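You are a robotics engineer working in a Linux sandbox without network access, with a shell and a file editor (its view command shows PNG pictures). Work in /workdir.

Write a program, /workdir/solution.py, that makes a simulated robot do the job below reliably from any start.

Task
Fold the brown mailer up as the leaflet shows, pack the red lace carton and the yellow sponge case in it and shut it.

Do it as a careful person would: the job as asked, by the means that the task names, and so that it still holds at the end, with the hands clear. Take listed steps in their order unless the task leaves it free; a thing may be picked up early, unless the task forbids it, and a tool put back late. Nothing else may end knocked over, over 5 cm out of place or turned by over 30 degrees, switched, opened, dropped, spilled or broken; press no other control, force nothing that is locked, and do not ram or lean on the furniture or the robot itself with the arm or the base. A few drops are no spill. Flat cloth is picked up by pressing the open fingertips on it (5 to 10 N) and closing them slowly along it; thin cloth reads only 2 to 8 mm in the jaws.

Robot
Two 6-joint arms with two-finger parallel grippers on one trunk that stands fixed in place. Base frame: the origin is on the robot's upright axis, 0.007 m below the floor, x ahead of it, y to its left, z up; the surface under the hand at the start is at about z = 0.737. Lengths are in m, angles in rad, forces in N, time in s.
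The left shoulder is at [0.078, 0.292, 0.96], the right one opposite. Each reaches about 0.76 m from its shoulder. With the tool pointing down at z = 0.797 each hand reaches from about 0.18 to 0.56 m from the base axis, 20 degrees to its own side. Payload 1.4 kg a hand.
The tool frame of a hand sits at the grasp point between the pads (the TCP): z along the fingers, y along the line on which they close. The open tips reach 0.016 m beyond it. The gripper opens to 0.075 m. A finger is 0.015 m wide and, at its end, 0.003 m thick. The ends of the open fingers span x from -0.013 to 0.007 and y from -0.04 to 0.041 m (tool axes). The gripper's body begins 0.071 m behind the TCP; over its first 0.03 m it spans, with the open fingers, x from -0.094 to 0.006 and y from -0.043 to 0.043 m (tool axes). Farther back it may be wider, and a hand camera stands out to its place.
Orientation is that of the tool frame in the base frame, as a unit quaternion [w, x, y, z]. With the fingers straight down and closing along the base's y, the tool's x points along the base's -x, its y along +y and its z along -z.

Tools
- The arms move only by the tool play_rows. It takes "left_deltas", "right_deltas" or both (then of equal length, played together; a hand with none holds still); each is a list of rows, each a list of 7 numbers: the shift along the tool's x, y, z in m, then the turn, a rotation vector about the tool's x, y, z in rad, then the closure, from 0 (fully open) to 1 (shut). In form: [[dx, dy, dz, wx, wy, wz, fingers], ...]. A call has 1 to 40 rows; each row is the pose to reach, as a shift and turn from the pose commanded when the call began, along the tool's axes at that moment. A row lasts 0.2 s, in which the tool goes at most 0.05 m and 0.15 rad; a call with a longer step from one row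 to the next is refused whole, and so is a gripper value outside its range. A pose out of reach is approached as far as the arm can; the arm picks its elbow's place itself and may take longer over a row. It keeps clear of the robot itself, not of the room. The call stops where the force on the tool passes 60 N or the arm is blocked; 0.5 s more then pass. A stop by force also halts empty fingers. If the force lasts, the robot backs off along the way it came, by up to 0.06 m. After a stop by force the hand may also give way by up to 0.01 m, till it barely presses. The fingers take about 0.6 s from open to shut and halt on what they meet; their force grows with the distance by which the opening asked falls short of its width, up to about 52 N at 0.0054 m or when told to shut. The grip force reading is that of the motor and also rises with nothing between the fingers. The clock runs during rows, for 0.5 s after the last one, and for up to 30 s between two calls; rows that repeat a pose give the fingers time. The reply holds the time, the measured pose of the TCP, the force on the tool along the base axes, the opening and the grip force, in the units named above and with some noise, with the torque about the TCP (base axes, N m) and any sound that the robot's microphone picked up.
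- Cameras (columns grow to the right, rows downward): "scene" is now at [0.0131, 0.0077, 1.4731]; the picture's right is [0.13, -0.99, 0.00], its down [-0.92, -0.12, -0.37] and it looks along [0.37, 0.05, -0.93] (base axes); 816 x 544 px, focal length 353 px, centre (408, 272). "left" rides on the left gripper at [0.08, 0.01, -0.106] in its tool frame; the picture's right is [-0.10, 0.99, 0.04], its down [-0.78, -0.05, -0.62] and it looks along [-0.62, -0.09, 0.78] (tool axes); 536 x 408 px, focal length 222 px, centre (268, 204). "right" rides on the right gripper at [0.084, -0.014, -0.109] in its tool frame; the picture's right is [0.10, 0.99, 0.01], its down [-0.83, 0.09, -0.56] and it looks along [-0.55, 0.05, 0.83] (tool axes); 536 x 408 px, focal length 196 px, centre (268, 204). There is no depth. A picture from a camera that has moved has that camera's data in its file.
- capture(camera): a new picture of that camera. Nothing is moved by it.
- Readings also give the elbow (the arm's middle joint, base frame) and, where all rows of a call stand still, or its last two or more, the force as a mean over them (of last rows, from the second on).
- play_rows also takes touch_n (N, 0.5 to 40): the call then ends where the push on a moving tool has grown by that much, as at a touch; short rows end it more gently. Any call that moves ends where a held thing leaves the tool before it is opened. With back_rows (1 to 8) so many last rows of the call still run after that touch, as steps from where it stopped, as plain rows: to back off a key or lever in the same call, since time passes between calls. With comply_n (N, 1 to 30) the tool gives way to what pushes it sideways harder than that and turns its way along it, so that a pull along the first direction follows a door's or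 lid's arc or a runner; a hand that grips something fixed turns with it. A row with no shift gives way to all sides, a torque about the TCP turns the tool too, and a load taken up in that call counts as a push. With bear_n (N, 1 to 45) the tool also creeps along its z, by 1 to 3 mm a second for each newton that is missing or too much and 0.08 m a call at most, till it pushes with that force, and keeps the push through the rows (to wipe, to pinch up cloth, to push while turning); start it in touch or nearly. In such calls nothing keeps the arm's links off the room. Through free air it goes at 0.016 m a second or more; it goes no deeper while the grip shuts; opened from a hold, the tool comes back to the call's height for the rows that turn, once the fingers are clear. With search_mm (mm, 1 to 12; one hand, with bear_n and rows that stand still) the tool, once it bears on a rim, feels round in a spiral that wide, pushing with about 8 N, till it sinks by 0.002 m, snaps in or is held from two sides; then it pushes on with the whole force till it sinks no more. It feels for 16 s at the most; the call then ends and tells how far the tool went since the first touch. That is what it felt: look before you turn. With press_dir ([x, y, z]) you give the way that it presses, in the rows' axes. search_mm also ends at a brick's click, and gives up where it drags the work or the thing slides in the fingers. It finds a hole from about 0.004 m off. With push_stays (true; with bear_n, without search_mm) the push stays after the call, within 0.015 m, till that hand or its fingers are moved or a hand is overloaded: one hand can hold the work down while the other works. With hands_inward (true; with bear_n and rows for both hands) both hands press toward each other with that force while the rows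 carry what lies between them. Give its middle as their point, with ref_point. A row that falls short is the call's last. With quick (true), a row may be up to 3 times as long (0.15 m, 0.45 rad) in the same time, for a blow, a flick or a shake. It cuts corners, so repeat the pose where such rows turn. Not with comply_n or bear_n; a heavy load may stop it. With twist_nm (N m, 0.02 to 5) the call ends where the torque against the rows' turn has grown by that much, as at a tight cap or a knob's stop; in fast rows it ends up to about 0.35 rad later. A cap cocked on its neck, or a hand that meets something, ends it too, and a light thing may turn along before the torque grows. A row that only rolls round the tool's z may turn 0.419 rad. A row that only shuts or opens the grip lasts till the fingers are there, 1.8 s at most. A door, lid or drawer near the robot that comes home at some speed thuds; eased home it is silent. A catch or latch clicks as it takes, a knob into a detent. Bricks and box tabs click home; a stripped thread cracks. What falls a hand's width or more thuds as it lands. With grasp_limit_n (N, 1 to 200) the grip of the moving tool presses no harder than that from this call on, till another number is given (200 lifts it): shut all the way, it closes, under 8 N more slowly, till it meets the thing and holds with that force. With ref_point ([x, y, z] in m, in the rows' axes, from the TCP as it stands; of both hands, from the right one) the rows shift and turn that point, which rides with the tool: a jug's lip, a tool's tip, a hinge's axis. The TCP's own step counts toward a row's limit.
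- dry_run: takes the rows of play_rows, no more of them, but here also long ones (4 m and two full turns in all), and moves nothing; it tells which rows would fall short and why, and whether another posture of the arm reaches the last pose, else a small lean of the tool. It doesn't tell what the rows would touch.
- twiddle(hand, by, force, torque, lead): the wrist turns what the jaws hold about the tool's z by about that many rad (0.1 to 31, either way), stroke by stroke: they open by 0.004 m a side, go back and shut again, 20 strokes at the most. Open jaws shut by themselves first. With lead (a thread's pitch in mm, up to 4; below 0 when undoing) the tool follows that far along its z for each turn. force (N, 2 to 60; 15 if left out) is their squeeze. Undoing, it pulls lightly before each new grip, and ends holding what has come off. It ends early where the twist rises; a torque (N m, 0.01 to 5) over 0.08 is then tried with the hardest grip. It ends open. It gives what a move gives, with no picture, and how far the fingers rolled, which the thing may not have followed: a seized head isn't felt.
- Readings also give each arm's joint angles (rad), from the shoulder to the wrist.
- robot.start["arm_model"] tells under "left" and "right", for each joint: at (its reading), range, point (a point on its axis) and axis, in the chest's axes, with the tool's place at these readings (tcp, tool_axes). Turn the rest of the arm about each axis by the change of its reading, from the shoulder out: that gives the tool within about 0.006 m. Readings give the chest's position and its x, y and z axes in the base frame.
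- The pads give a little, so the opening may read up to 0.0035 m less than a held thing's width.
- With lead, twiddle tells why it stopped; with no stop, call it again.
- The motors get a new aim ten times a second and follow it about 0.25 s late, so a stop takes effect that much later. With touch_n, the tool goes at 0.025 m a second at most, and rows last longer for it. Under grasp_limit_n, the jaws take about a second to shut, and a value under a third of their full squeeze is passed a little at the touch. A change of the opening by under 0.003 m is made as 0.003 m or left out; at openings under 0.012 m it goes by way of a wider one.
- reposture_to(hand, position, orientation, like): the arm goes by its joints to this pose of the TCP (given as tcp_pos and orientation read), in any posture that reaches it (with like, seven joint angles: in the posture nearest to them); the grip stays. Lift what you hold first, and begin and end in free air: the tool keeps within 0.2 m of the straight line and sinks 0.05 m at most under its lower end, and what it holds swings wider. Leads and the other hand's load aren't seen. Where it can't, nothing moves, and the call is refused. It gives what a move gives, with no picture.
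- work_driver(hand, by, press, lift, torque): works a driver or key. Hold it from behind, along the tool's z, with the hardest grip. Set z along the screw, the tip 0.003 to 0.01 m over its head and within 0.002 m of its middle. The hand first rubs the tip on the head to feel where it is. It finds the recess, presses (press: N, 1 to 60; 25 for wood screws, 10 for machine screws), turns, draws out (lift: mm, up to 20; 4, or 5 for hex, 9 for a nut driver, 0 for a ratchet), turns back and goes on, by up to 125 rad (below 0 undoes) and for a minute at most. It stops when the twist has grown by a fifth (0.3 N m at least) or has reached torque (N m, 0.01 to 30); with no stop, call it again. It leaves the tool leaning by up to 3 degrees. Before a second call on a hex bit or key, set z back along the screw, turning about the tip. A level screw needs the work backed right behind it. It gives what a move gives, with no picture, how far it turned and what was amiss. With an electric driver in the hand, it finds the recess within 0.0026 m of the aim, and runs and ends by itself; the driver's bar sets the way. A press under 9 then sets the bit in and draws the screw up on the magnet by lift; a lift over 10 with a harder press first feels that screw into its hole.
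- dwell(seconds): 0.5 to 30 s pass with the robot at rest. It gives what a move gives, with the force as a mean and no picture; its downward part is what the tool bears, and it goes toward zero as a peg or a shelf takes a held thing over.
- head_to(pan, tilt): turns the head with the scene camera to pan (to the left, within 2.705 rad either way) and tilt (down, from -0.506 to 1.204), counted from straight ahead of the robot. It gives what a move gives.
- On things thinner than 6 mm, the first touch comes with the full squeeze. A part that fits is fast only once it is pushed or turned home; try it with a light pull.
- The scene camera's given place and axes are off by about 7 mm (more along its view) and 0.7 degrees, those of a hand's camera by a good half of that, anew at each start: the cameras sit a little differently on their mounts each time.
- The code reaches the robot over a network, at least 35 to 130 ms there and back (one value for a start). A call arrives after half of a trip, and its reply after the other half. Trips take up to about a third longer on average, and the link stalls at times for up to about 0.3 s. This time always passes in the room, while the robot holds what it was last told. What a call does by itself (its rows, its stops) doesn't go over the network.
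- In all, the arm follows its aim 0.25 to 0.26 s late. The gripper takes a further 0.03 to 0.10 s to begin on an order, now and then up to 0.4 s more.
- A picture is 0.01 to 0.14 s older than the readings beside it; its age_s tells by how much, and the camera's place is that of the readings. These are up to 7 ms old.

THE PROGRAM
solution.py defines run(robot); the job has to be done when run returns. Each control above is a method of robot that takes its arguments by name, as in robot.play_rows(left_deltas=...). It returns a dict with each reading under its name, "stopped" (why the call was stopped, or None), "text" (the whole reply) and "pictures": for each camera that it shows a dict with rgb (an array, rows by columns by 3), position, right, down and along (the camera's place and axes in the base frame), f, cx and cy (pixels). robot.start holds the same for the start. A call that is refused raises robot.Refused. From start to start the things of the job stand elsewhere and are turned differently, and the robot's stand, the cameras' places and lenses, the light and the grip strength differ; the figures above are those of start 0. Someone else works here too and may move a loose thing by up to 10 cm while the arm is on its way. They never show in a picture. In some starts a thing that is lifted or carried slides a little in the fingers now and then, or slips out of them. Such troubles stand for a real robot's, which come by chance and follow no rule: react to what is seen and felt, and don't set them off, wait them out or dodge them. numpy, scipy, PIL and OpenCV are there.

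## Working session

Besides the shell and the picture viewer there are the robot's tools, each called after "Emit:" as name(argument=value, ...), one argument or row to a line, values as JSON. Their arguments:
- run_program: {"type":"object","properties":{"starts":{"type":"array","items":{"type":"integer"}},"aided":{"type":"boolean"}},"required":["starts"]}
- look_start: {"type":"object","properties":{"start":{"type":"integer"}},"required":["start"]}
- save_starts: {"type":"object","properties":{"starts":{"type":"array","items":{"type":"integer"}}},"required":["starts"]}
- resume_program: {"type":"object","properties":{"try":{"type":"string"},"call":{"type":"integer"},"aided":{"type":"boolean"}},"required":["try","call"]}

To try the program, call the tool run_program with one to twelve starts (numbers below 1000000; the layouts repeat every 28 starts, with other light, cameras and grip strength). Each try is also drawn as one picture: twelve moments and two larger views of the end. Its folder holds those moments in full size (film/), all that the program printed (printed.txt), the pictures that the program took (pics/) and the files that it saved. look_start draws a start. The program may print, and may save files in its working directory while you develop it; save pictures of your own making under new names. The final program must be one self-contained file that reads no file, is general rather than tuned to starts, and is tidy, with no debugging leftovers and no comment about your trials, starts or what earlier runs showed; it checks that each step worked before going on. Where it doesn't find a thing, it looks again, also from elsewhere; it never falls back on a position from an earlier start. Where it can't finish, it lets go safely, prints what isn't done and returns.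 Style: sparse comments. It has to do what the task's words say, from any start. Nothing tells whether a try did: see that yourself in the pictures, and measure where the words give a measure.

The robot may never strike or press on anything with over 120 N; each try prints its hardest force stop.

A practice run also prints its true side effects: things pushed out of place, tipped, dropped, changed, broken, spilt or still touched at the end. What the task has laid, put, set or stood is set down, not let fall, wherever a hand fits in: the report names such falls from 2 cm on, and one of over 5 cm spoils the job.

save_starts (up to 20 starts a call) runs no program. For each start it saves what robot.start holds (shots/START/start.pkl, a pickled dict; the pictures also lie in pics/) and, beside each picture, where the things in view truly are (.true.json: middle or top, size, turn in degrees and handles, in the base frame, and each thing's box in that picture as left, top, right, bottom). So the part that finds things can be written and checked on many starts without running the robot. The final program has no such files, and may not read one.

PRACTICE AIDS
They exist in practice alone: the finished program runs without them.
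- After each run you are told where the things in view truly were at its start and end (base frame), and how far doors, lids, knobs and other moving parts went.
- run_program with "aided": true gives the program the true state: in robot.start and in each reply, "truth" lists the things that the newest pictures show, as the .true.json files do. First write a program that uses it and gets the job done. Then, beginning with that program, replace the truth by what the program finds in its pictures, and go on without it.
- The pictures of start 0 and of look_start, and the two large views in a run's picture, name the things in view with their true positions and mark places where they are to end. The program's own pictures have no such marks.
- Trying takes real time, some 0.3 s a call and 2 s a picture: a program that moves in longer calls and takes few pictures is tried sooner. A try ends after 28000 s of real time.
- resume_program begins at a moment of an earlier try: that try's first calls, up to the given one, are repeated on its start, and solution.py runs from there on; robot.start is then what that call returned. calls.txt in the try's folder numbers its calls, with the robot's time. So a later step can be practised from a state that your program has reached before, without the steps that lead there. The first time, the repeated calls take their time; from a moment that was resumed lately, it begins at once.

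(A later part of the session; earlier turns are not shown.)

View /workdir/pics/m1.jpg

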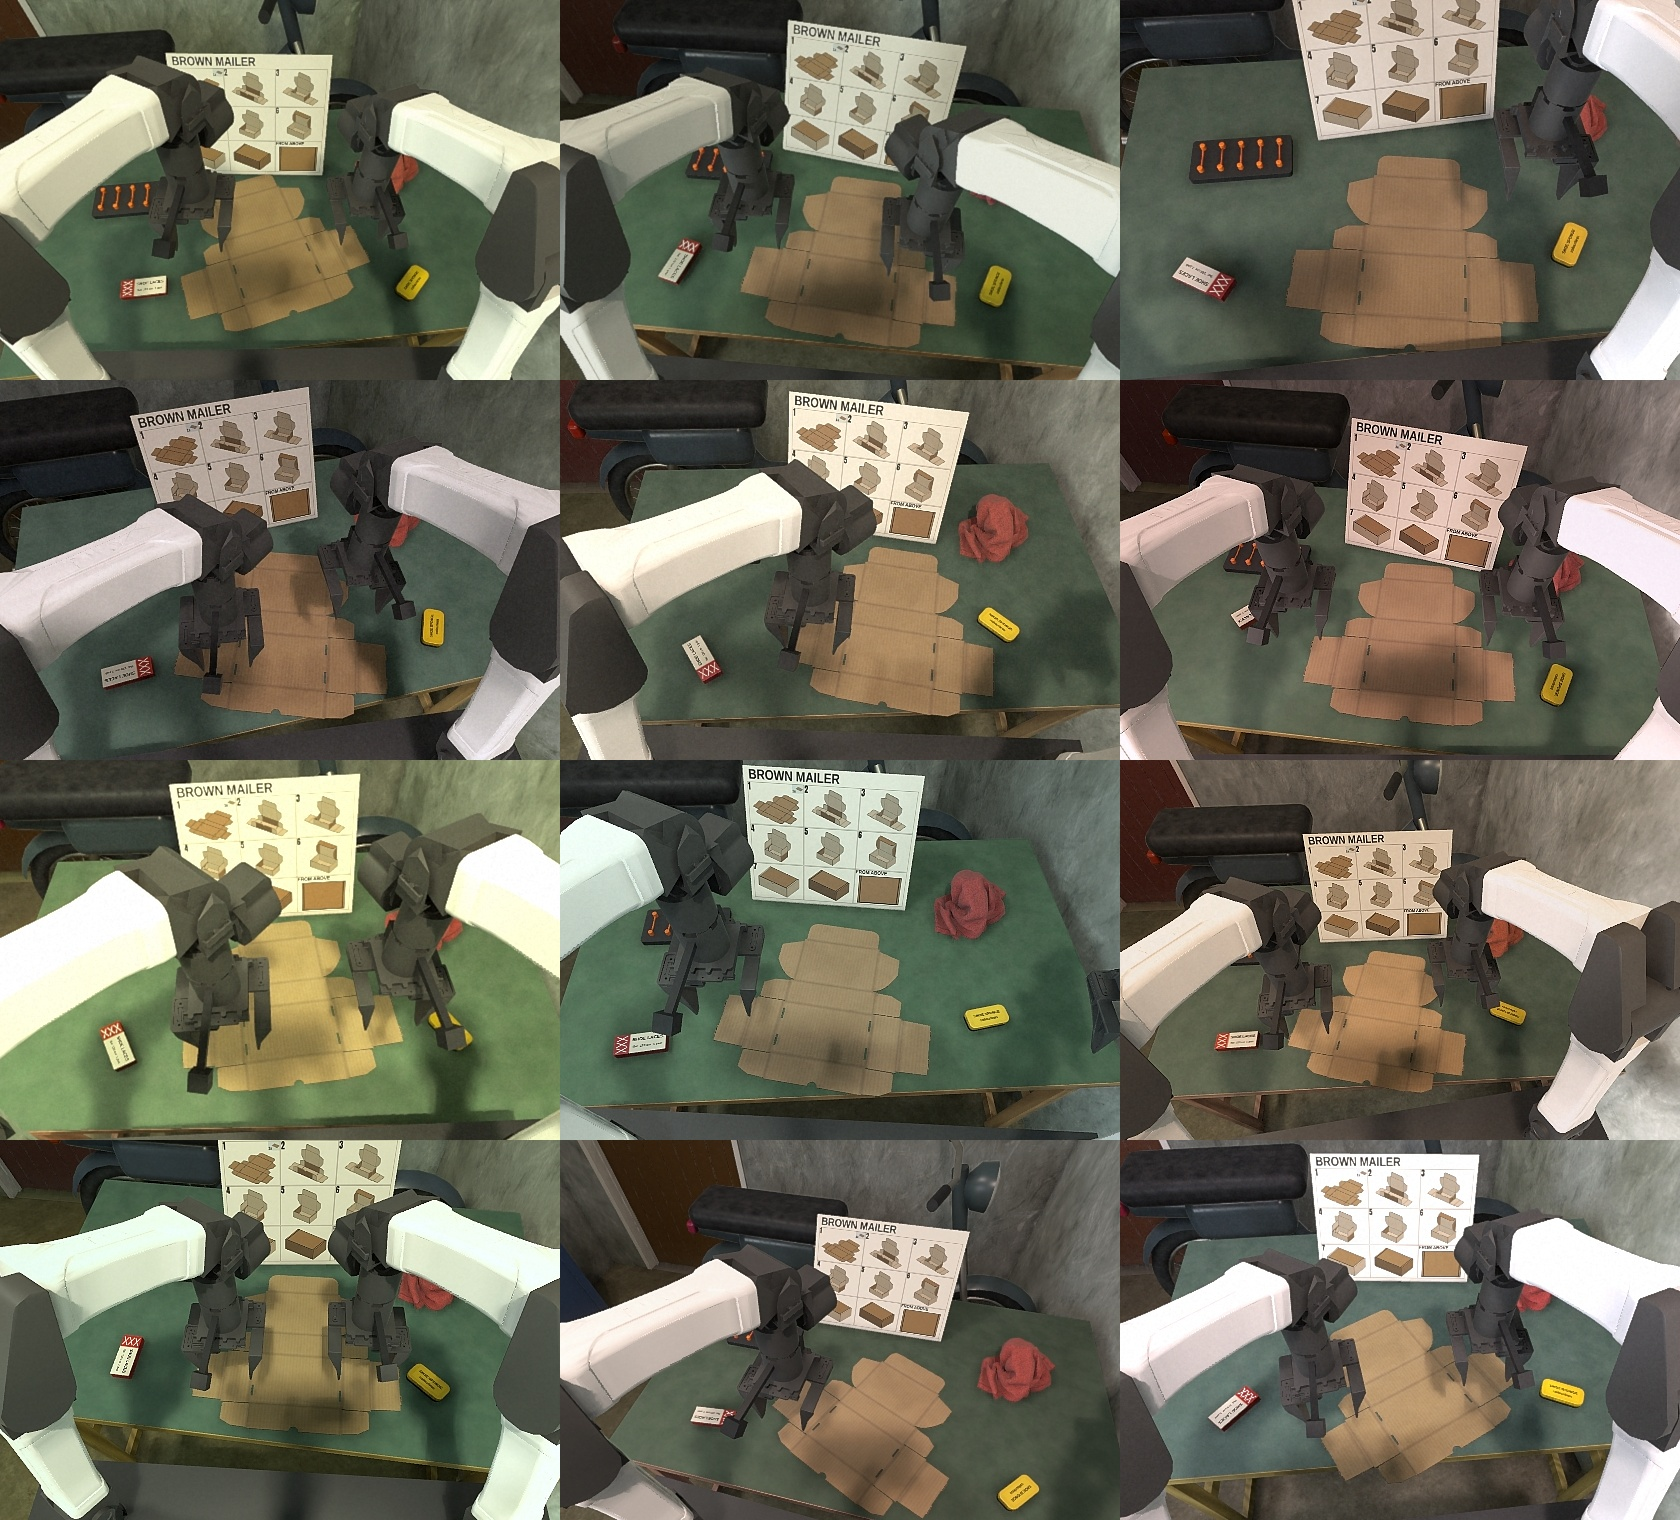

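```bash
mkdir -p /workdir/dev && cd /workdir/dev && cat > base0.py <<'EOF'
import numpy as np, cv2, pickle
from scipy.spatial.transform import Rotation as Rot

def quat_R(q):
    return Rot.from_quat([q[1], q[2], q[3], q[0]]).as_matrix()
def rv(v): return Rot.from_rotvec(v).as_matrix()
def Rx(d): return rv([np.radians(d),0,0])
def Ry(d): return rv([0,np.radians(d),0])
def Rz(d): return rv([0,0,np.radians(d)])
DOWN=np.diag([-1.,1,-1])
H=('left','right')
class Arms:
    def __init__(s,robot):
        s.r=robot; s.last=robot.start
        s.p={h:np.array(s.last[h+'_tcp_pos']) for h in H}
        s.R={h:quat_R(s.last[h+'_orientation']) for h in H}
        s.g={h:1-s.last[h+'_width']/0.075 for h in H}
    def move(s,step=0.04,turn=0.13,kw={},**t):
        n=1
        for h,(p,R,g) in t.items():
            n=max(n,int(np.ceil(np.linalg.norm(np.array(p)-s.p[h])/step)),int(np.ceil(Rot.from_matrix(s.R[h].T@R).magnitude()/turn)))
        a={}
        for h,(p,R,g) in t.items():
            d=s.R[h].T@(np.array(p)-s.p[h]); w=Rot.from_matrix(s.R[h].T@R).as_rotvec()
            a[h+'_deltas']=[[*(d*k/n),*(w*k/n),g] for k in range(1,n+1)]
            s.p[h]=np.array(p,float); s.R[h]=R; s.g[h]=g
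        s.last=s.r.play_rows(**a,**kw)
        return s.last
EOF
cat > e1.py <<'EOF'
def run(robot):
    A=Arms(robot)
    print([k for k in dir(robot)])
    print(robot.start.keys())
    r=A.move(left=([0.3,0.42,1.0],DOWN,0),right=([0.3,-0.42,1.0],DOWN,0))
    print(r['text']); print(r.keys(), r['pictures'].keys())
    r=robot.capture(camera='scene'); print(r['text']); print(r.get('truth'))
    r=A.move(right=([0.60,-0.05,0.86],Ry(-35)@DOWN,0))
    print(r['text'])
    r=robot.capture(camera='right')
    r=A.move(right=([0.66,-0.05,0.98],Ry(-60)@DOWN,0))
    print(r['text'])
    r=robot.capture(camera='right')
    r=A.move(right=([0.70,-0.05,1.04],Ry(-85)@DOWN,0))
    print(r['text'])
    r=robot.capture(camera='right')
    r=A.move(right=([0.70,-0.05,0.94],Ry(-85)@DOWN,0))
    r=robot.capture(camera='right')
    r=A.move(right=([0.35,-0.15,1.1],Ry(-85)@DOWN,0))
    r=A.move(right=([0.25,0.0,1.2],Rz(90)@Ry(-90)@DOWN,0))
    print(r['text'])
    r=robot.capture(camera='scene')
    r=A.move(right=([0.25,0.0,1.2],Rz(90)@Ry(-90)@DOWN@Rz(90),1))
    print(r['text'])
    r=robot.capture(camera='scene')
EOF
cat base0.py e1.py > ../solution.py
```

```text
(no output)
```

Emit:
run_program(
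  starts=[4],
  aided=true,
)

```text
start 4: the program ran to its end; ended at 19 s after 15 calls; force stops 0; side effects: none; picture: runs/003_start4/film.png
truly, at the start (base frame, m): brown mailer middle [0.458, -0.063, 0.737], turned -123.0 degrees; red lace carton middle [0.506, 0.242, 0.744], turned 134.0 degrees; brown mailer inside top [0.461, -0.065, 0.738], turned -123.0 degrees; yellow sponge case middle [0.483, -0.385, 0.744], turned 100.0 degrees; brown mailer right inner wall middle [0.344, -0.239, 0.737], turned to 0.0 degrees (shut 90.0, open 0.0); brown mailer right wall top middle [0.362, -0.21, 0.737], turned to 0.0 degrees (shut 90.0, open 0.0); brown mailer right outer wall middle [0.381, -0.18, 0.737], turned to 0.0 degrees (shut 90.0, open 0.0); brown mailer right back ear middle [0.465, -0.229, 0.737], turned to 0.0 degrees (shut 90.0, open 0.0)
truly, at the end (base frame, m): brown mailer middle [0.458, -0.063, 0.737], turned -123.0 degrees; red lace carton middle [0.506, 0.242, 0.744], turned 134.0 degrees; brown mailer inside top [0.461, -0.065, 0.738], turned -123.0 degrees; yellow sponge case middle [0.483, -0.385, 0.744], turned 100.0 degrees; brown mailer left front ear middle [0.45, 0.103, 0.737], turned to -0.0 degrees (shut 90.0, open 0.0)
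truly, parts that move: brown mailer right inner wall turns from 90 (shut) to 0 (open) degrees: 0 at the start, 0 to 0 on the way, 0 at the end; brown mailer right wall top turns from 90 (shut) to 0 (open) degrees: 0 at the start, 0 to 0 on the way, 0 at the end; brown mailer right outer wall turns from 90 (shut) to 0 (open) degrees: 0 at the start, 0 to 0 on the way, 0 at the end; brown mailer right back ear turns from 90 (shut) to 0 (open) degrees: 0 at the start, 0 to 0 on the way, 0 at the end; brown mailer right lid wing turns from 90 (shut) to 0 (open) degrees: 0 at the start, 0 to 0 on the way, 0 at the end; brown mailer right front ear turns from 90 (shut) to 0 (open) degrees: -0 at the start, -0 to -0 on the way, -0 at the end; brown mailer left front ear turns from 90 (shut) to 0 (open) degrees: -0 at the start, -0 to -0 on the way, -0 at the end; brown mailer left back ear turns from 90 (shut) to 0 (open) degrees: 0 at the start, 0 to 0 on the way, 0 at the end
head pan, tilt: [-0.093, 0.981]
time_s: 7.8
left_tcp_pos: [0.3, 0.4209, 1.0004]
left_orientation: [0.002, 0.001, 1.0, 0.001]
left_contact_force: [-2.6, -0.3, -0.7]
left_moment: [0.01, -0.03, -0.05]
left_width: 0.075
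left_gripper_force: 0.1
left_joint angles: [-0.401, 0.138, 0.0, 1.597, 1.403, 1.571, -0.403]
left_elbow: [0.1121, 0.3218, 1.222]
right_tcp_pos: [0.6987, -0.0503, 1.0399]
right_orientation: [0.675, -0.003, 0.738, 0.002]
right_contact_force: [-9.9, -5.6, -0.6]
right_moment: [0.07, -0.09, -0.03]
right_width: 0.075
right_gripper_force: 0.0
right_joint angles: [0.48, 0.827, 0.0, 1.114, -0.271, 2.042, 0.045]
right_elbow: [0.25, -0.2009, 1.1389]
right joints allow a turn about the tool's z of: [1.92, -2.094]
chest position: [-0.0, 0.0002, 0.96]
chest axes: [[1.0, 0.0, 0.0], [0.0, 1.0, 0.0], [0.0, 0.0, 1.0]]
head pan, tilt: [-0.093, 0.981]
time_s: 15.1
left_tcp_pos: [0.3, 0.4209, 1.0004]
left_orientation: [0.002, 0.001, 1.0, 0.001]
left_contact_force: [-3.3, -0.2, -2.0]
left_moment: [0.04, -0.02, -0.05]
left_width: 0.075
left_gripper_force: 0.1
left_joint angles: [-0.401, 0.138, 0.0, 1.597, 1.403, 1.571, -0.403]
left_elbow: [0.1121, 0.3218, 1.222]
right_tcp_pos: [0.2496, -0.0003, 1.1986]
right_orientation: [0.499, -0.5, 0.502, 0.499]
right_contact_force: [-1.8, -1.2, -3.5]
right_moment: [0.05, 0.0, -0.06]
right_width: 0.075
right_gripper_force: 0.1
right_joint angles: [0.614, -0.433, 0.0, 2.068, -0.058, 0.614, -0.003]
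right_elbow: [-0.014, -0.3521, 1.1998]
right joints allow a turn about the tool's z of: [1.92, -1.92]
chest position: [-0.0, 0.0002, 0.96]
chest axes: [[1.0, 0.0, 0.0], [0.0, 1.0, 0.0], [0.0, 0.0, 1.0]]
head pan, tilt: [-0.093, 0.981]
time_s: 18.4
left_tcp_pos: [0.3, 0.4208, 1.0004]
left_orientation: [0.002, 0.001, 1.0, 0.001]
left_contact_force: [-2.4, 0.1, -1.6]
left_moment: [0.02, -0.05, 0.01]
left_width: 0.075
left_gripper_force: 0.0
left_joint angles: [-0.401, 0.138, 0.0, 1.597, 1.403, 1.571, -0.403]
left_elbow: [0.1121, 0.3218, 1.222]
right_tcp_pos: [0.2493, 0.0001, 1.1994]
right_orientation: [0.001, -0.001, 0.708, 0.707]
right_contact_force: [3.4, 2.9, 1.6]
right_moment: [-0.04, 0.05, -0.06]
right_width: 0.0
right_gripper_force: 36.8
right_joint angles: [0.52, -0.295, 0.0, 2.155, -0.284, 0.52, 1.564]
right_elbow: [0.0111, -0.328, 1.213]
right joints allow a turn about the tool's z of: [0.349, -3.491]
chest position: [-0.0, 0.0002, 0.96]
chest axes: [[1.0, 0.0, 0.0], [0.0, 1.0, 0.0], [0.0, 0.0, 1.0]]
head pan, tilt: [-0.093, 0.981]
```

```bash
cd /workdir/runs/003_start4 && ls -R . && cat calls.txt && head -c 9000 printed.txt | cut -c1-2500 | grep -v "^left_\|^chest"
```

```text
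.:
calls.txt
film
film.png
pics
printed.txt
solution.py

./film:
00_0s.png
01_1s.png
02_1s.png
03_8s.png
04_8s.png
05_15s.png
06_15s.png
07_15s.png
08_15s.png
09_19s.png
10_19s.png
11_19s.png

./pics:
000_left.json
000_left.png
000_right.json
000_right.png
000_scene.json
000_scene.png
002_scene.json
002_scene.png
004_right.json
004_right.png
006_right.json
006_right.png
009_right.json
009_right.png
011_right.json
011_right.png
015_scene.json
015_scene.png
017_scene.json
017_scene.png
1 1.2 s play_rows
2 1.3 s capture
3 4.7 s play_rows
4 4.8 s capture
5 6.2 s play_rows
6 6.3 s capture
7 7.8 s play_rows
8 7.9 s capture
9 9.2 s play_rows
10 9.3 s capture
11 11.9 s play_rows
12 15.1 s play_rows
13 15.2 s capture
14 18.4 s play_rows
15 18.5 s capture
['Refused', '__class__', '__copy__', '__deepcopy__', '__delattr__', '__dict__', '__dir__', '__doc__', '__eq__', '__firstlineno__', '__format__', '__ge__', '__getattr__', '__getattribute__', '__getstate__', '__gt__', '__hash__', '__init__', '__init_subclass__', '__le__', '__lt__', '__module__', '__ne__', '__new__', '__reduce__', '__reduce_ex__', '__repr__', '__setattr__', '__sizeof__', '__static_attributes__', '__str__', '__subclasshook__', '__weakref__', '_answer', '_n', 'start']
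dict_keys(['stopped', 'text', 'time_s', 'left_tcp_pos', 'left_orientation', 'left_contact_force', 'left_moment', 'left_width', 'left_gripper_force', 'left_joint angles', 'left_elbow', 'right_tcp_pos', 'right_orientation', 'right_contact_force', 'right_moment', 'right_width', 'right_gripper_force', 'right_joint angles', 'right_elbow', 'chest position', 'chest axes', 'head pan, tilt', 'truth', 'pictures', 'arm_model'])
time_s: 1.2
right_tcp_pos: [0.2998, -0.4209, 1.0]
right_orientation: [0.002, -0.001, 1.0, 0.0]
right_contact_force: [-5.1, 1.7, -3.5]
right_moment: [-0.03, -0.06, 0.03]
right_width: 0.075
right_gripper_force: 0.1
right_joint angles: [-0.403, 0.138, 0.0, 1.599, 1.403, 1.569, -0.405]
right_elbow: [0.1119, -0.3218, 1.2221]
left joints allow a turn about the tool's z of: [1.745, -2.618]
right joints allow a turn about the tool's z of: [2.618, -1.745]
head pan, tilt: [-0.093, 0.981]
dict_keys(['stopped', 'text', 'time_s', 'left_tcp_pos', 'left_orientation', 'left_contact_force', 'left_moment', 'left_width', 'left_gripper_force', 'left_joint angles', 'left_elbow', 'right_tcp_pos', 'right_orientation', 'right_contact_force', 'right_moment', 'right_width', 'right_gripper_force', 'right_joint angles', 'right_elbow', "left joints allow a turn about the tool's z of", "right joints allow a turn about the tool's z of", 'chest position', 'chest axes', 'head pan, tilt', 'truth', 'pictures']) dict_keys([])
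taken
[{'name': 'brown mailer', 'centre': [0.458, -0.063, 0.737], 'size': [0.216, 0.133, 0.003], 'yaw': -123.0, 'tilt': 0, 'foot_top_z': [0.735, 0.738]}, {'name': 'red lace carton', 'centre': [0.506, 0.242, 0.744], 'size': [0.11, 0.046, 0.018], 'yaw': 134.0, 'tilt': 0, 'foot_top_z': [0.735, 0.753]}, {'name': 'brown mailer inside', 'top': [0.461, -0.065, 0.738], 'size': [0.172, 0.106], 'yaw': -123.0}, {'name': 'yellow sponge case', 'centre': [0.483, -0.385, 0.744], 'size': [0.096, 0.048, 0.018], 'yaw': 100.0, 'tilt': 0, 'foot_top_z': [0.735, 0.753]}, {'name': 'brown mailer right inner wall', 'centre': [0.344, -0.239, 0.737], 'handles': [[0.331, -0.258, 0.737]], 'moves': 'turns', 'axis': [-0.84, 0.54, 0.0], 'pivot': [0.361, -0.212, 0.737], 'now': 0.0, 'shut_open': [90.0, 0.0]}, {'name': 'brown mailer right wall top', 'centre': [0.362, -0.21, 0.737], 'moves': 'turns', 'axis': [-0.84, 0.54, 0.0], 'pivot': [0.364, -0.207, 0.737], 'now': 0.0, 'shut_open': [90.0, 0.0]}, {'name': 'brown mailer right back ear', 'centre': [0.465, -0.229, 0.737], 'handles': [[0.449, -0.247, 0.737]], 'moves': 'turns', 'axis': [-0.84, 0.54, 0.0], 'pivot': [0.483, -0.205, 0.737], 'now': 0.0, 'shut_open': [90.0, 0.0]}, {'name': 'brown mailer right outer wall', 'centre': [0.381, -0.18, 0.737], 'moves': 'turns', 'axis': [-0.84, 0.54, 0.0], 'pivot': [0.399, -0.154, 0.737], 'now': 0.0, 'shut_open': [90.0, 0.0]}, {'name': 'brown mailer right lid wing', 'centre': [0.556, -0.271, 0.737], 'handles': [[0.556, -0.297, 0.737]], 'moves': 'turns', 'axis': [-0.84, 0.54, 0.0], 'pivot': [0.567, -0.249, 0.737], 'now': 0.0, 'shut_open': [90.0, 0.0]}, {'name': 'brown mailer right front ear', 'centre': [0.303, -0.124, 0.737], 'handles': [[0.293, -0.146, 0.737]], 'moves': 'turns', 'axis': [-0.84, 0.54, 0.0], 'pivot': [0.318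, -0.097, 0.737], 'now': -0.0, 'shut_open': [90.0, 0.0]}, {'name': 'brown mailer left front ear', 'centre': [0.45, 0.103, 0.737], 'handles': [[0.466, 0.121, 0.737]], 'moves': 'turns', 'axis': [0.84, -0.54, 0.0], 'pivot': [0.432, 0.079, 0.737], 'now': -0.0, 'shut_open': [90.0, 0.0]}]
time_s: 4.7
right_tcp_pos: [0.5997, -0.0499, 0.8612]
right_orientation: [0.3, 0.0, 0.954, 0.001]
right_contact_force: [-12.0, -7.4, -1.6]
right_moment: [0.05, -0.05, 0.11]
right_width: 0.075
right_gripper_force: 0.0
right_joint angles: [0.48, 1.061, 0.0, 0.761, 0.764, 1.836, 0.403]
right_elbow: [0.2819, -0.184, 1.089]
right joints allow a turn about the tool's z of: [1.571, -2.443]
head pan, tilt: [-0.093, 0.981]
time_s: 6.2
right_tcp_pos: [0.6596, -0.0504, 0.9791]
right_orientation: [0.498, 0.0, 0.867, 0.001]
right_contact_force: [-11.9, -6.4, -0.9]
right_moment: [0.11, -0.06, 0.01]
right_width: 0.075
right_gripper_force: 0.0
right_joint angles: [0.48, 0.892, 0.0, 0.855, 0.403, 1.979, 0.257]
right_elbow: [0.2599, -0.196, 1.126]
right joints allow a turn about the tool's z of: [1.745, -2.269]
head pan, tilt: [-0.093, 0.981]
time_s: 7.8
right_tcp_pos: [0.6987, -0.0503, 1.0399]
right_orientation: [0.675, -0.003, 0.738, 0.002]
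right_contact_force: [-9.9, -5.6, -0.6]
right_moment: [0.07, -0.09, -0.03]
right_width: 0.075
right_gripper_force: 0.0
right_joint angles: [0.48, 0.827, 0.0, 1.114, -0.271, 2.042, 0.045]
right_elbow: [0.25, -0.2009, 1.1389]
right joints allow a turn about the tool's z of: [1.92, -2.094]
head pan, tilt: [-0.093, 0.981]
time_s: 15.1
right_tcp_pos: [0.2496, -0.0003, 1.1986]
right_orientation: [0.499, -0.5, 0.502, 0.499]
right_contact_force: [-1.8, -1.2, -3.5]
right_moment: [0.05, 0.0, -0.06]
right_width: 0.075
right_gripper_force: 0.1
right_joint angles: [0.614, -0.433, 0.0, 2.068, -0.058, 0.614, -0.003]
right_elbow: [-0.014, -0.3521, 1.1998]
right joints allow a turn about the tool's z of: [1.92, -1.92]
head pan, tilt: [-0.093, 0.981]
time_s: 18.4
right_tcp_pos: [0.2493, 0.0001, 1.1994]
right_orientation: [0.001, -0.001, 0.708, 0.707]
right_contact_force: [3.4, 2.9, 1.6]
right_moment: [-0.04, 0.05, -0.06]
right_width: 0.0
right_gripper_force: 36.8
right_joint angles: [0.52, -0.295, 0.0, 2.155, -0.284, 0.52, 1.564]
right_elbow: [0.0111, -0.328, 1.213]
right joints allow a turn about the tool's z of: [0.349, -3.491]
head pan, tilt: [-0.093, 0.981]
```

View /workdir/runs/003_start4/film.png

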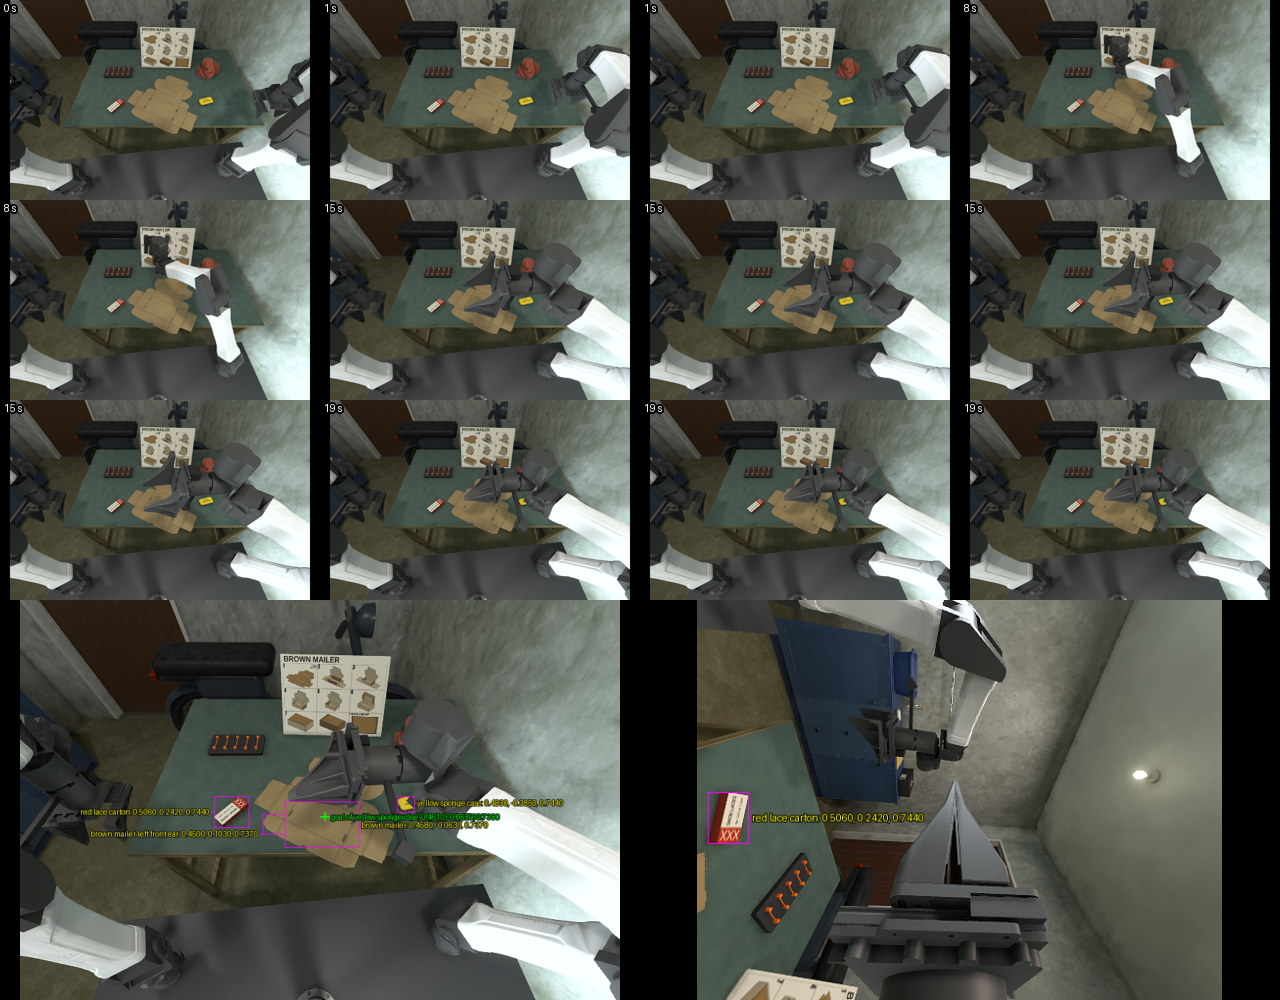

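```bash
cd /workdir/runs/003_start4/pics && python3 -c "
import cv2,numpy as np
ims=[cv2.resize(cv2.imread(f'{n:03d}_right.png')[::-1,::-1],None,fx=1.8,fy=1.8,interpolation=cv2.INTER_CUBIC) for n in (4,6,9,11)]
cv2.imwrite('/workdir/pics/a.jpg',np.vstack([np.hstack(ims[:2]),np.hstack(ims[2:])]))
ims=[cv2.resize(cv2.imread(f'{n:03d}_scene.png')[100:380,330:650],None,fx=2.6,fy=2.6,interpolation=cv2.INTER_CUBIC) for n in (15,17)]
cv2.imwrite('/workdir/pics/b.jpg',np.clip(np.hstack(ims)*1.6,0,255))
"
```

```text
[ WARN:0@0.135] global loadsave.cpp:1063 imwrite_ Unsupported depth image for selected encoder is fallbacked to CV_8U.
```

View /workdir/pics/a.jpg

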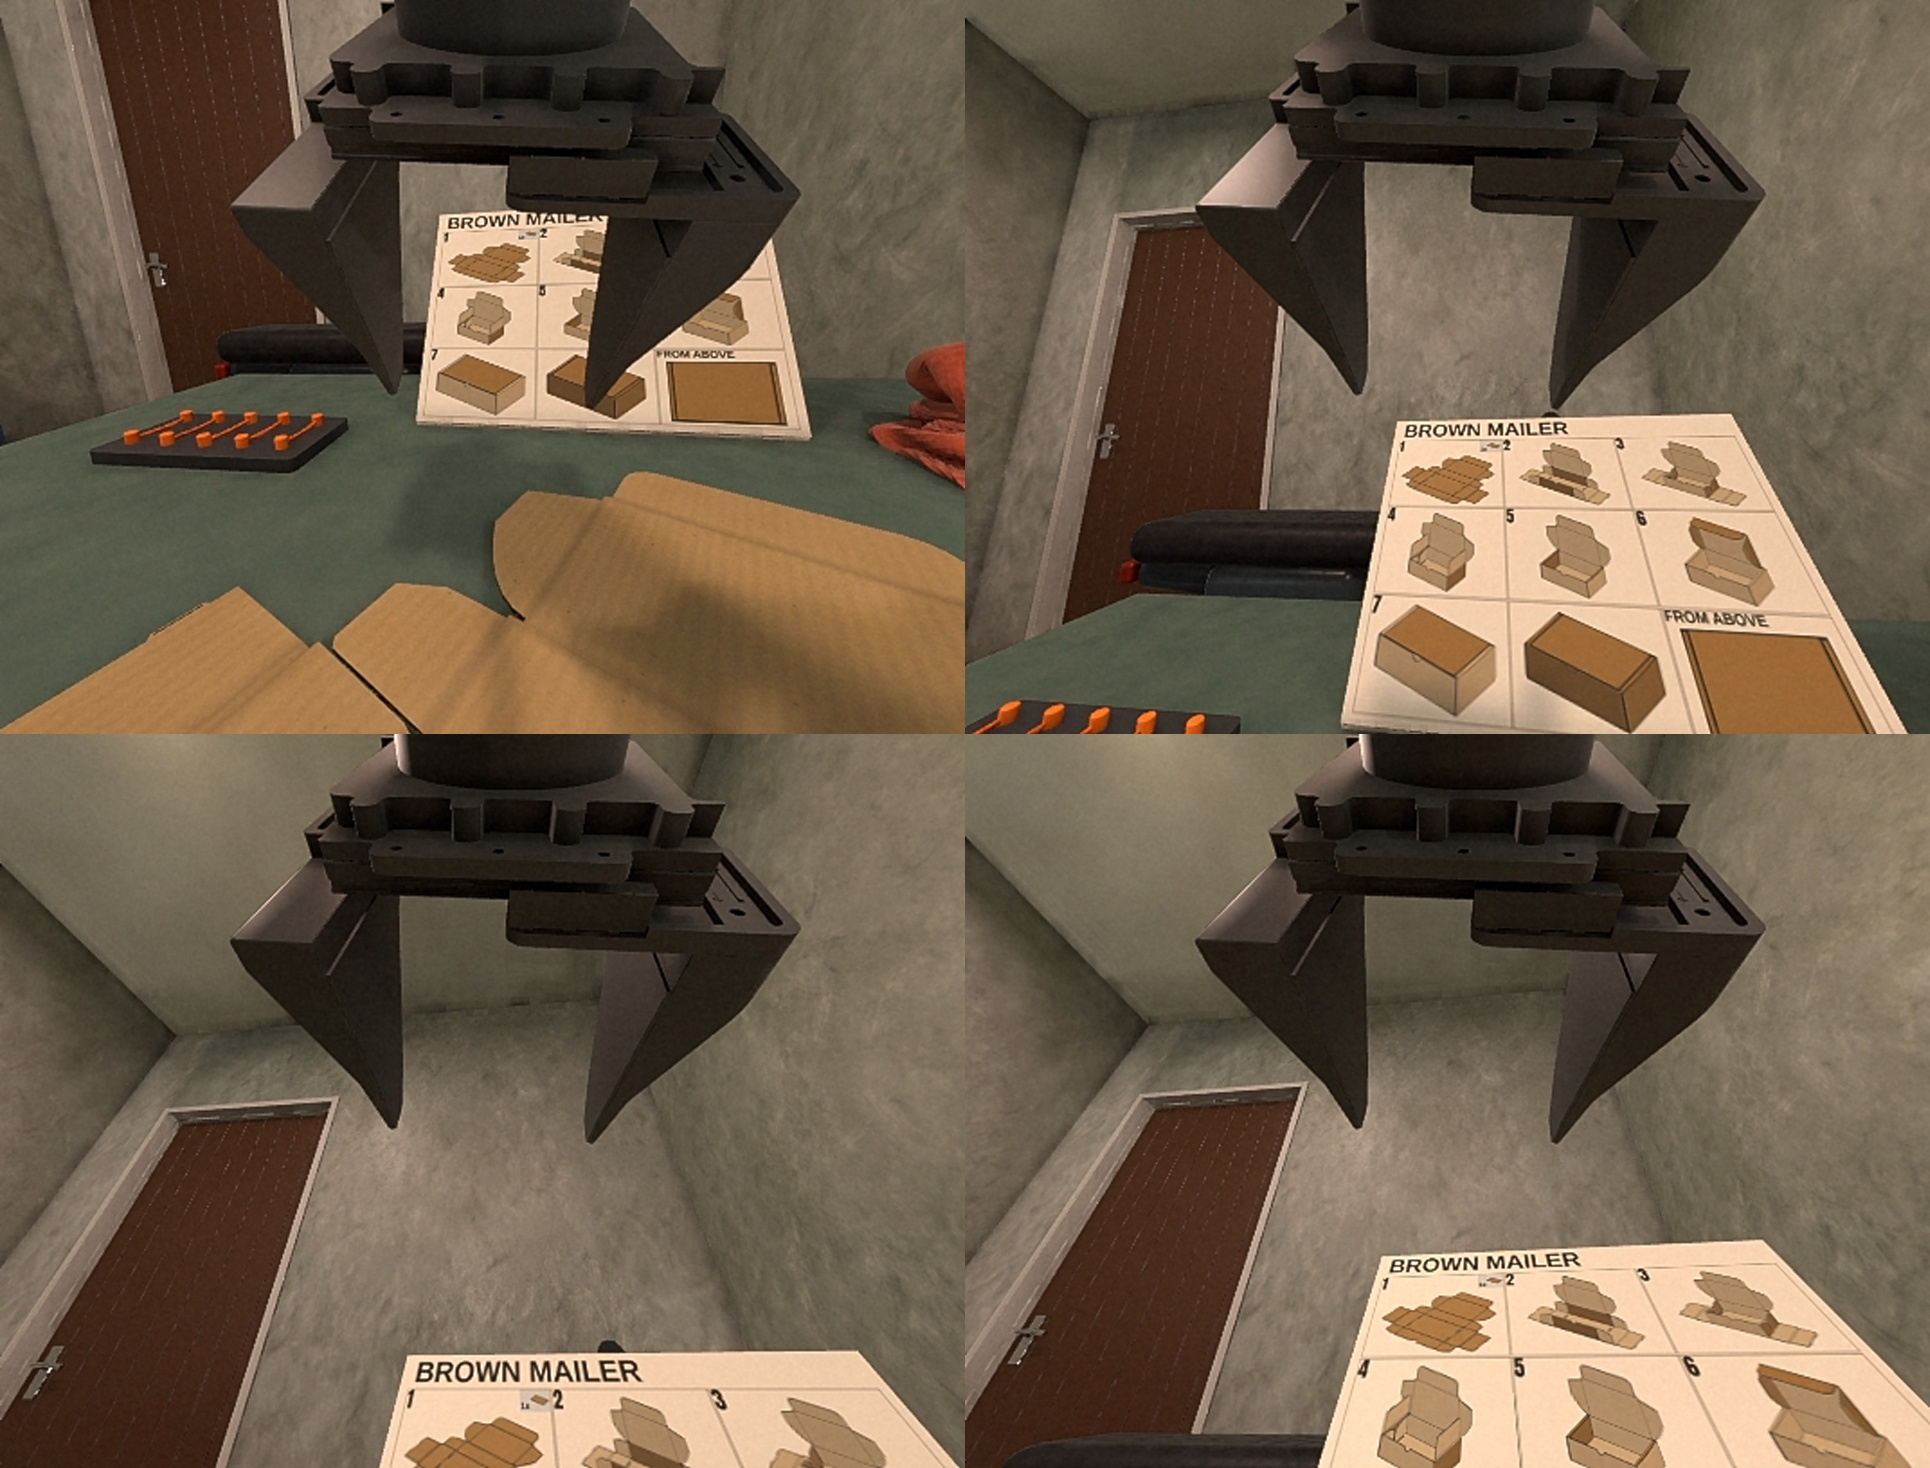

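View /workdir/pics/b.jpg

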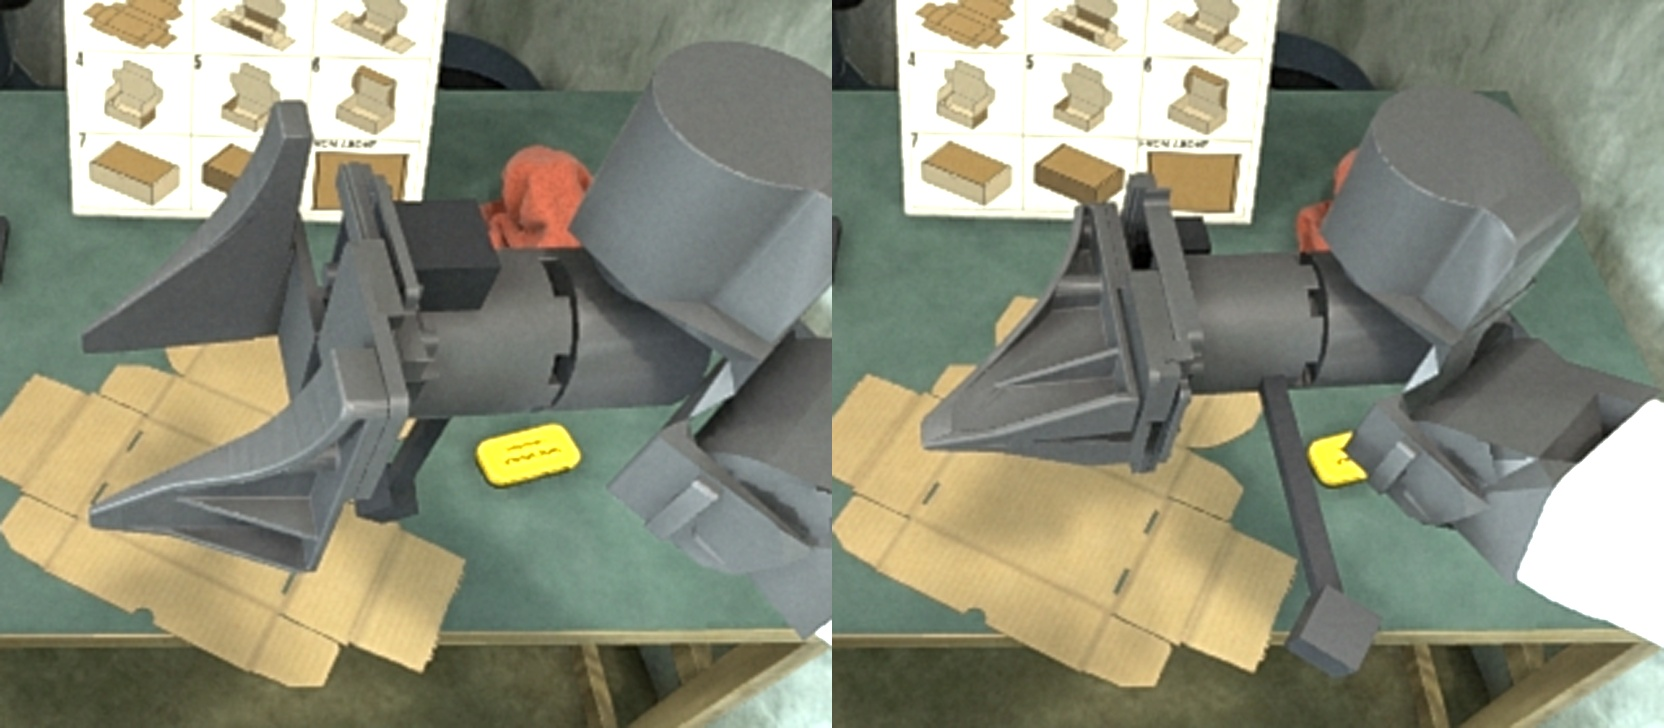

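```bash
cd /workdir/dev && cat > util.py <<'EOF'
import json,pickle,numpy as np,cv2,glob
from scipy.spatial.transform import Rotation as Rot
np.set_printoptions(precision=3,suppress=True,linewidth=200)
def truth(s):
    T={}
    for c in ['scene','left','right']:
        for t in json.load(open(f'/workdir/shots/{s}/pics/000_{c}.true.json'))['things']: T[t['name']]=t
    return T
def tpose(T):
    m=T['brown mailer']; c=np.array(m['centre']); a=np.radians(m['yaw'])
    if 'brown mailer right inner wall' in T and 'brown mailer left inner wall' in T:
        v=np.array(T['brown mailer right inner wall']['centre'])-T['brown mailer left inner wall']['centre']; a=np.arctan2(v[1],v[0])
    c[2]=(c[2]+sum(m['foot_top_z'])/2)/2
    M=np.eye(4); M[:3,:3]=Rot.from_rotvec([0,0,a]).as_matrix(); M[:3,3]=c
    return M
def start(s): return pickle.load(open(f'/workdir/shots/{s}/start.pkl','rb'))
def loadpic(path):
    d=json.load(open(path.replace('.png','.json')))
    for k in ('position','right','down','along'): d[k]=np.array(d[k])
    d['rgb']=cv2.imread(path)[:,:,::-1].copy()
    return d
def proj(p,P):
    d=P-p['position']
    z=d@p['along']
    return np.stack([p['cx']+p['f']*(d@p['right'])/z,p['cy']+p['f']*(d@p['down'])/z],-1)
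def rectify(p,M,x0=-260,x1=260,y0=-150,y1=340,k=3,z=1.5,off=0.5):
    X,Y=np.meshgrid(np.arange(x0*k,x1*k)/k,np.arange(y1*k,y0*k,-1)/k)
    P=np.stack([X,Y,0*X+z],-1)/1000@M[:3,:3].T+M[:3,3]
    uv=(proj(p,P)-off).astype(np.float32)
    return cv2.remap(p['rgb'],uv[...,0],uv[...,1],cv2.INTER_CUBIC)
def save(name,im): cv2.imwrite('/workdir/pics/'+name,np.clip(im,0,255).astype(np.uint8)[...,::-1] if im.ndim==3 else np.clip(im,0,255).astype(np.uint8))
def grid(ims,n):
    ims=list(ims)
    h=max(i.shape[0] for i in ims); w=max(i.shape[1] for i in ims)
    ims=[cv2.copyMakeBorder(np.ascontiguousarray(i),0,h-i.shape[0],0,w-i.shape[1],cv2.BORDER_CONSTANT) for i in ims]
    while len(ims)%n: ims.append(np.zeros_like(ims[0]))
    return np.vstack([np.hstack(ims[i:i+n]) for i in range(0,len(ims),n)])
EOF
cat > e2.py <<'EOF'
def run(robot):
    A=Arms(robot)
    log=[]
    def snap(c):
        r=robot.capture(camera=c); log.append((c,r,dict(A.p),dict(A.R)))
    A.move(left=([0.3,0.45,1.0],DOWN,1),right=([0.3,-0.45,1.0],DOWN,1))
    snap('scene')
    rng=np.random.default_rng(0)
    for h,s in (('right',-1),('left',1)):
        for p,yaw,pitch,roll in [([.33,.0,.95],0,0,0),([.45,.0,.93],0,0,0),([.33,.17,.82],0,0,0),([.42,.19,.80],0,0,0),([.50,.13,.80],0,0,0),([.58,.11,.80],0,-10,0),([.62,.05,.81],0,-25,0),([.32,0.02,.79],0,0,0),([.32,0.12,.79],0,0,0),
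             ([.40,.05,.80],-45,0,0),([.40,.05,.80],-90,0,0),([.40,.05,.80],45,0,0),([.40,.05,.82],-90,-30,0),([.40,.1,.82],0,0,-35),([.40,.1,.82],0,-30,0),([.33,.0,.95],0,0,0)]:
            A.move(**{h:([p[0],s*p[1],p[2]],Rx(s*roll)@Rz(s*yaw)@Ry(pitch)@DOWN,1)})
            snap(h)
        A.move(**{h:([0.3,s*0.45,1.0],DOWN,1)})
    pickle.dump((robot.start,log),open('log.pkl','wb'))
EOF
cat base0.py e2.py > ../solution.py
python3 -c "
from util import *
save('a.jpg',grid([rectify(start(s)['pictures']['scene'],tpose(truth(s)),k=2) for s in (14,19)],2))
"
```

```text
(no output)
```

Emit:
run_program(
  starts=[1,13],
  aided=true,
)

```text
start 1: the program ran to its end; ended at 77 s after 68 calls; force stops 0; side effects: none; picture: runs/004_start1/film.png
truly, at the start (base frame, m): brown mailer middle [0.351, -0.013, 0.734], turned -95.0 degrees; red lace carton middle [0.405, 0.379, 0.741], turned 86.0 degrees; brown mailer inside top [0.355, -0.013, 0.735], turned -95.0 degrees; yellow sponge case middle [0.34, -0.344, 0.741], turned -156.0 degrees; brown mailer left wall top middle [0.366, 0.161, 0.734], turned to 0.0 degrees (shut 90.0, open 0.0); brown mailer left outer wall middle [0.363, 0.126, 0.734], turned to 0.0 degrees (shut 90.0, open 0.0); brown mailer left inner wall middle [0.369, 0.195, 0.734], turned to 0.0 degrees (shut 90.0, open 0.0); brown mailer left front ear middle [0.266, 0.129, 0.734], turned to -0.0 degrees (shut 90.0, open 0.0); brown mailer left back ear middle [0.459, 0.113, 0.734], turned to 0.0 degrees (shut 90.0, open 0.0); brown mailer right front ear middle [0.243, -0.139, 0.734], turned to -0.0 degrees (shut 90.0, open 0.0); brown mailer front wall middle [0.254, -0.005, 0.734], turned to 0.0 degrees (shut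 90.0, open 0.0); brown mailer back wall middle [0.449, -0.021, 0.734], turned to -0.0 degrees (shut 90.0, open 0.0); brown mailer left lid wing middle [0.557, 0.091, 0.734], turned to 0.0 degrees (shut 90.0, open 0.0); brown mailer right outer wall middle [0.339, -0.153, 0.734], turned to 0.0 degrees (shut 90.0, open 0.0); brown mailer right wall top middle [0.336, -0.187, 0.734], turned to 0.0 degrees (shut 90.0, open 0.0); brown mailer right inner wall middle [0.333, -0.221, 0.734], turned to 0.0 degrees (shut 90.0, open 0.0)
truly, at the end (base frame, m): brown mailer middle [0.351, -0.013, 0.734], turned -95.0 degrees; red lace carton middle [0.405, 0.379, 0.741], turned 86.0 degrees; brown mailer inside top [0.355, -0.013, 0.735], turned -95.0 degrees; yellow sponge case middle [0.34, -0.344, 0.741], turned -156.0 degrees; brown mailer right inner wall middle [0.333, -0.221, 0.734], turned to 0.0 degrees (shut 90.0, open 0.0); brown mailer right wall top middle [0.336, -0.187, 0.734], turned to 0.0 degrees (shut 90.0, open 0.0); brown mailer left inner wall middle [0.369, 0.195, 0.734], turned to 0.0 degrees (shut 90.0, open 0.0); brown mailer right front ear middle [0.243, -0.139, 0.734], turned to -0.0 degrees (shut 90.0, open 0.0); brown mailer right outer wall middle [0.339, -0.153, 0.734], turned to 0.0 degrees (shut 90.0, open 0.0); brown mailer left wall top middle [0.366, 0.161, 0.734], turned to 0.0 degrees (shut 90.0, open 0.0); brown mailer left front ear middle [0.266, 0.129, 0.734], turned to -0.0 degrees (shut 90.0, open 0.0); brown mailer left outer wall middle [0.363, 0.126, 0.734], turned to 0.0 degrees (shut 90.0, open 0.0)
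truly, parts that move: brown mailer left wall top turns from 90 (shut) to 0 (open) degrees: 0 at the start, 0 to 0 on the way, 0 at the end; brown mailer left outer wall turns from 90 (shut) to 0 (open) degrees: 0 at the start, 0 to 0 on the way, 0 at the end; brown mailer left inner wall turns from 90 (shut) to 0 (open) degrees: 0 at the start, 0 to 0 on the way, 0 at the end; brown mailer left front ear turns from 90 (shut) to 0 (open) degrees: -0 at the start, -0 to -0 on the way, -0 at the end; brown mailer left back ear turns from 90 (shut) to 0 (open) degrees: 0 at the start, 0 to 0 on the way, 0 at the end; brown mailer right front ear turns from 90 (shut) to 0 (open) degrees: -0 at the start, -0 to -0 on the way, -0 at the end; brown mailer front wall turns from 90 (shut) to 0 (open) degrees: 0 at the start, 0 to 0 on the way, 0 at the end; brown mailer back wall turns from 90 (shut) to 0 (open) degrees: -0 at the start, -0 to -0 on the way, -0 at the end

start 13: the program ran to its end; ended at 78 s after 68 calls; force stops 0; side effects: none; picture: runs/004_start13/film.png
truly, at the start (base frame, m): brown mailer middle [0.386, 0.013, 0.733], turned -95.0 degrees; red lace carton middle [0.41, 0.41, 0.741], turned 165.0 degrees; brown mailer inside top [0.39, 0.013, 0.735], turned -95.0 degrees; yellow sponge case middle [0.406, -0.316, 0.741], turned -24.0 degrees; brown mailer right front ear middle [0.278, -0.113, 0.733], turned to -0.0 degrees (shut 90.0, open 0.0); brown mailer left wall top middle [0.402, 0.187, 0.733], turned to 0.0 degrees (shut 90.0, open 0.0); brown mailer left outer wall middle [0.399, 0.152, 0.733], turned to 0.0 degrees (shut 90.0, open 0.0); brown mailer left front ear middle [0.302, 0.156, 0.733], turned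 to -0.0 degrees (shut 90.0, open 0.0); brown mailer right outer wall middle [0.374, -0.126, 0.733], turned to 0.0 degrees (shut 90.0, open 0.0); brown mailer left inner wall middle [0.405, 0.221, 0.733], turned to 0.0 degrees (shut 90.0, open 0.0); brown mailer right wall top middle [0.371, -0.161, 0.733], turned to 0.0 degrees (shut 90.0, open 0.0); brown mailer right inner wall middle [0.368, -0.195, 0.733], turned to 0.0 degrees (shut 90.0, open 0.0); brown mailer front wall middle [0.289, 0.022, 0.733], turned to 0.0 degrees (shut 90.0, open 0.0); brown mailer left back ear middle [0.495, 0.139, 0.733], turned to 0.0 degrees (shut 90.0, open 0.0); brown mailer right back ear middle [0.471, -0.13, 0.733], turned to 0.0 degrees (shut 90.0, open 0.0); brown mailer back wall middle [0.484, 0.004, 0.733], turned to -0.0 degrees (shut 90.0, open 0.0)
truly, at the end (base frame, m): brown mailer middle [0.386, 0.013, 0.733], turned -95.0 degrees; red lace carton middle [0.41, 0.41, 0.741], turned 165.0 degrees; brown mailer inside top [0.39, 0.013, 0.735], turned -95.0 degrees; yellow sponge case middle [0.406, -0.316, 0.741], turned -24.0 degrees; brown mailer left inner wall middle [0.405, 0.221, 0.733], turned to 0.0 degrees (shut 90.0, open 0.0); brown mailer right inner wall middle [0.368, -0.195, 0.733], turned to 0.0 degrees (shut 90.0, open 0.0); brown mailer left front ear middle [0.302, 0.156, 0.733], turned to -0.0 degrees (shut 90.0, open 0.0); brown mailer left wall top middle [0.402, 0.187, 0.733], turned to 0.0 degrees (shut 90.0, open 0.0); brown mailer right wall top middle [0.371, -0.161, 0.733], turned to 0.0 degrees (shut 90.0, open 0.0); brown mailer left outer wall middle [0.399, 0.152, 0.733], turned to 0.0 degrees (shut 90.0, open 0.0); brown mailer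 right front ear middle [0.278, -0.113, 0.733], turned to -0.0 degrees (shut 90.0, open 0.0)
truly, parts that move: brown mailer right front ear turns from 90 (shut) to 0 (open) degrees: -0 at the start, -0 to -0 on the way, -0 at the end; brown mailer left wall top turns from 90 (shut) to 0 (open) degrees: 0 at the start, 0 to 0 on the way, 0 at the end; brown mailer left outer wall turns from 90 (shut) to 0 (open) degrees: 0 at the start, 0 to 0 on the way, 0 at the end; brown mailer left front ear turns from 90 (shut) to 0 (open) degrees: -0 at the start, -0 to -0 on the way, -0 at the end; brown mailer right outer wall turns from 90 (shut) to 0 (open) degrees: 0 at the start, 0 to 0 on the way, 0 at the end; brown mailer left inner wall turns from 90 (shut) to 0 (open) degrees: 0 at the start, 0 to 0 on the way, 0 at the end; brown mailer right wall top turns from 90 (shut) to 0 (open) degrees: 0 at the start, 0 to 0 on the way, 0 at the end; brown mailer right inner wall turns from 90 (shut) to 0 (open) degrees: 0 at the start, 0 to 0 on the way, 0 at the end
```

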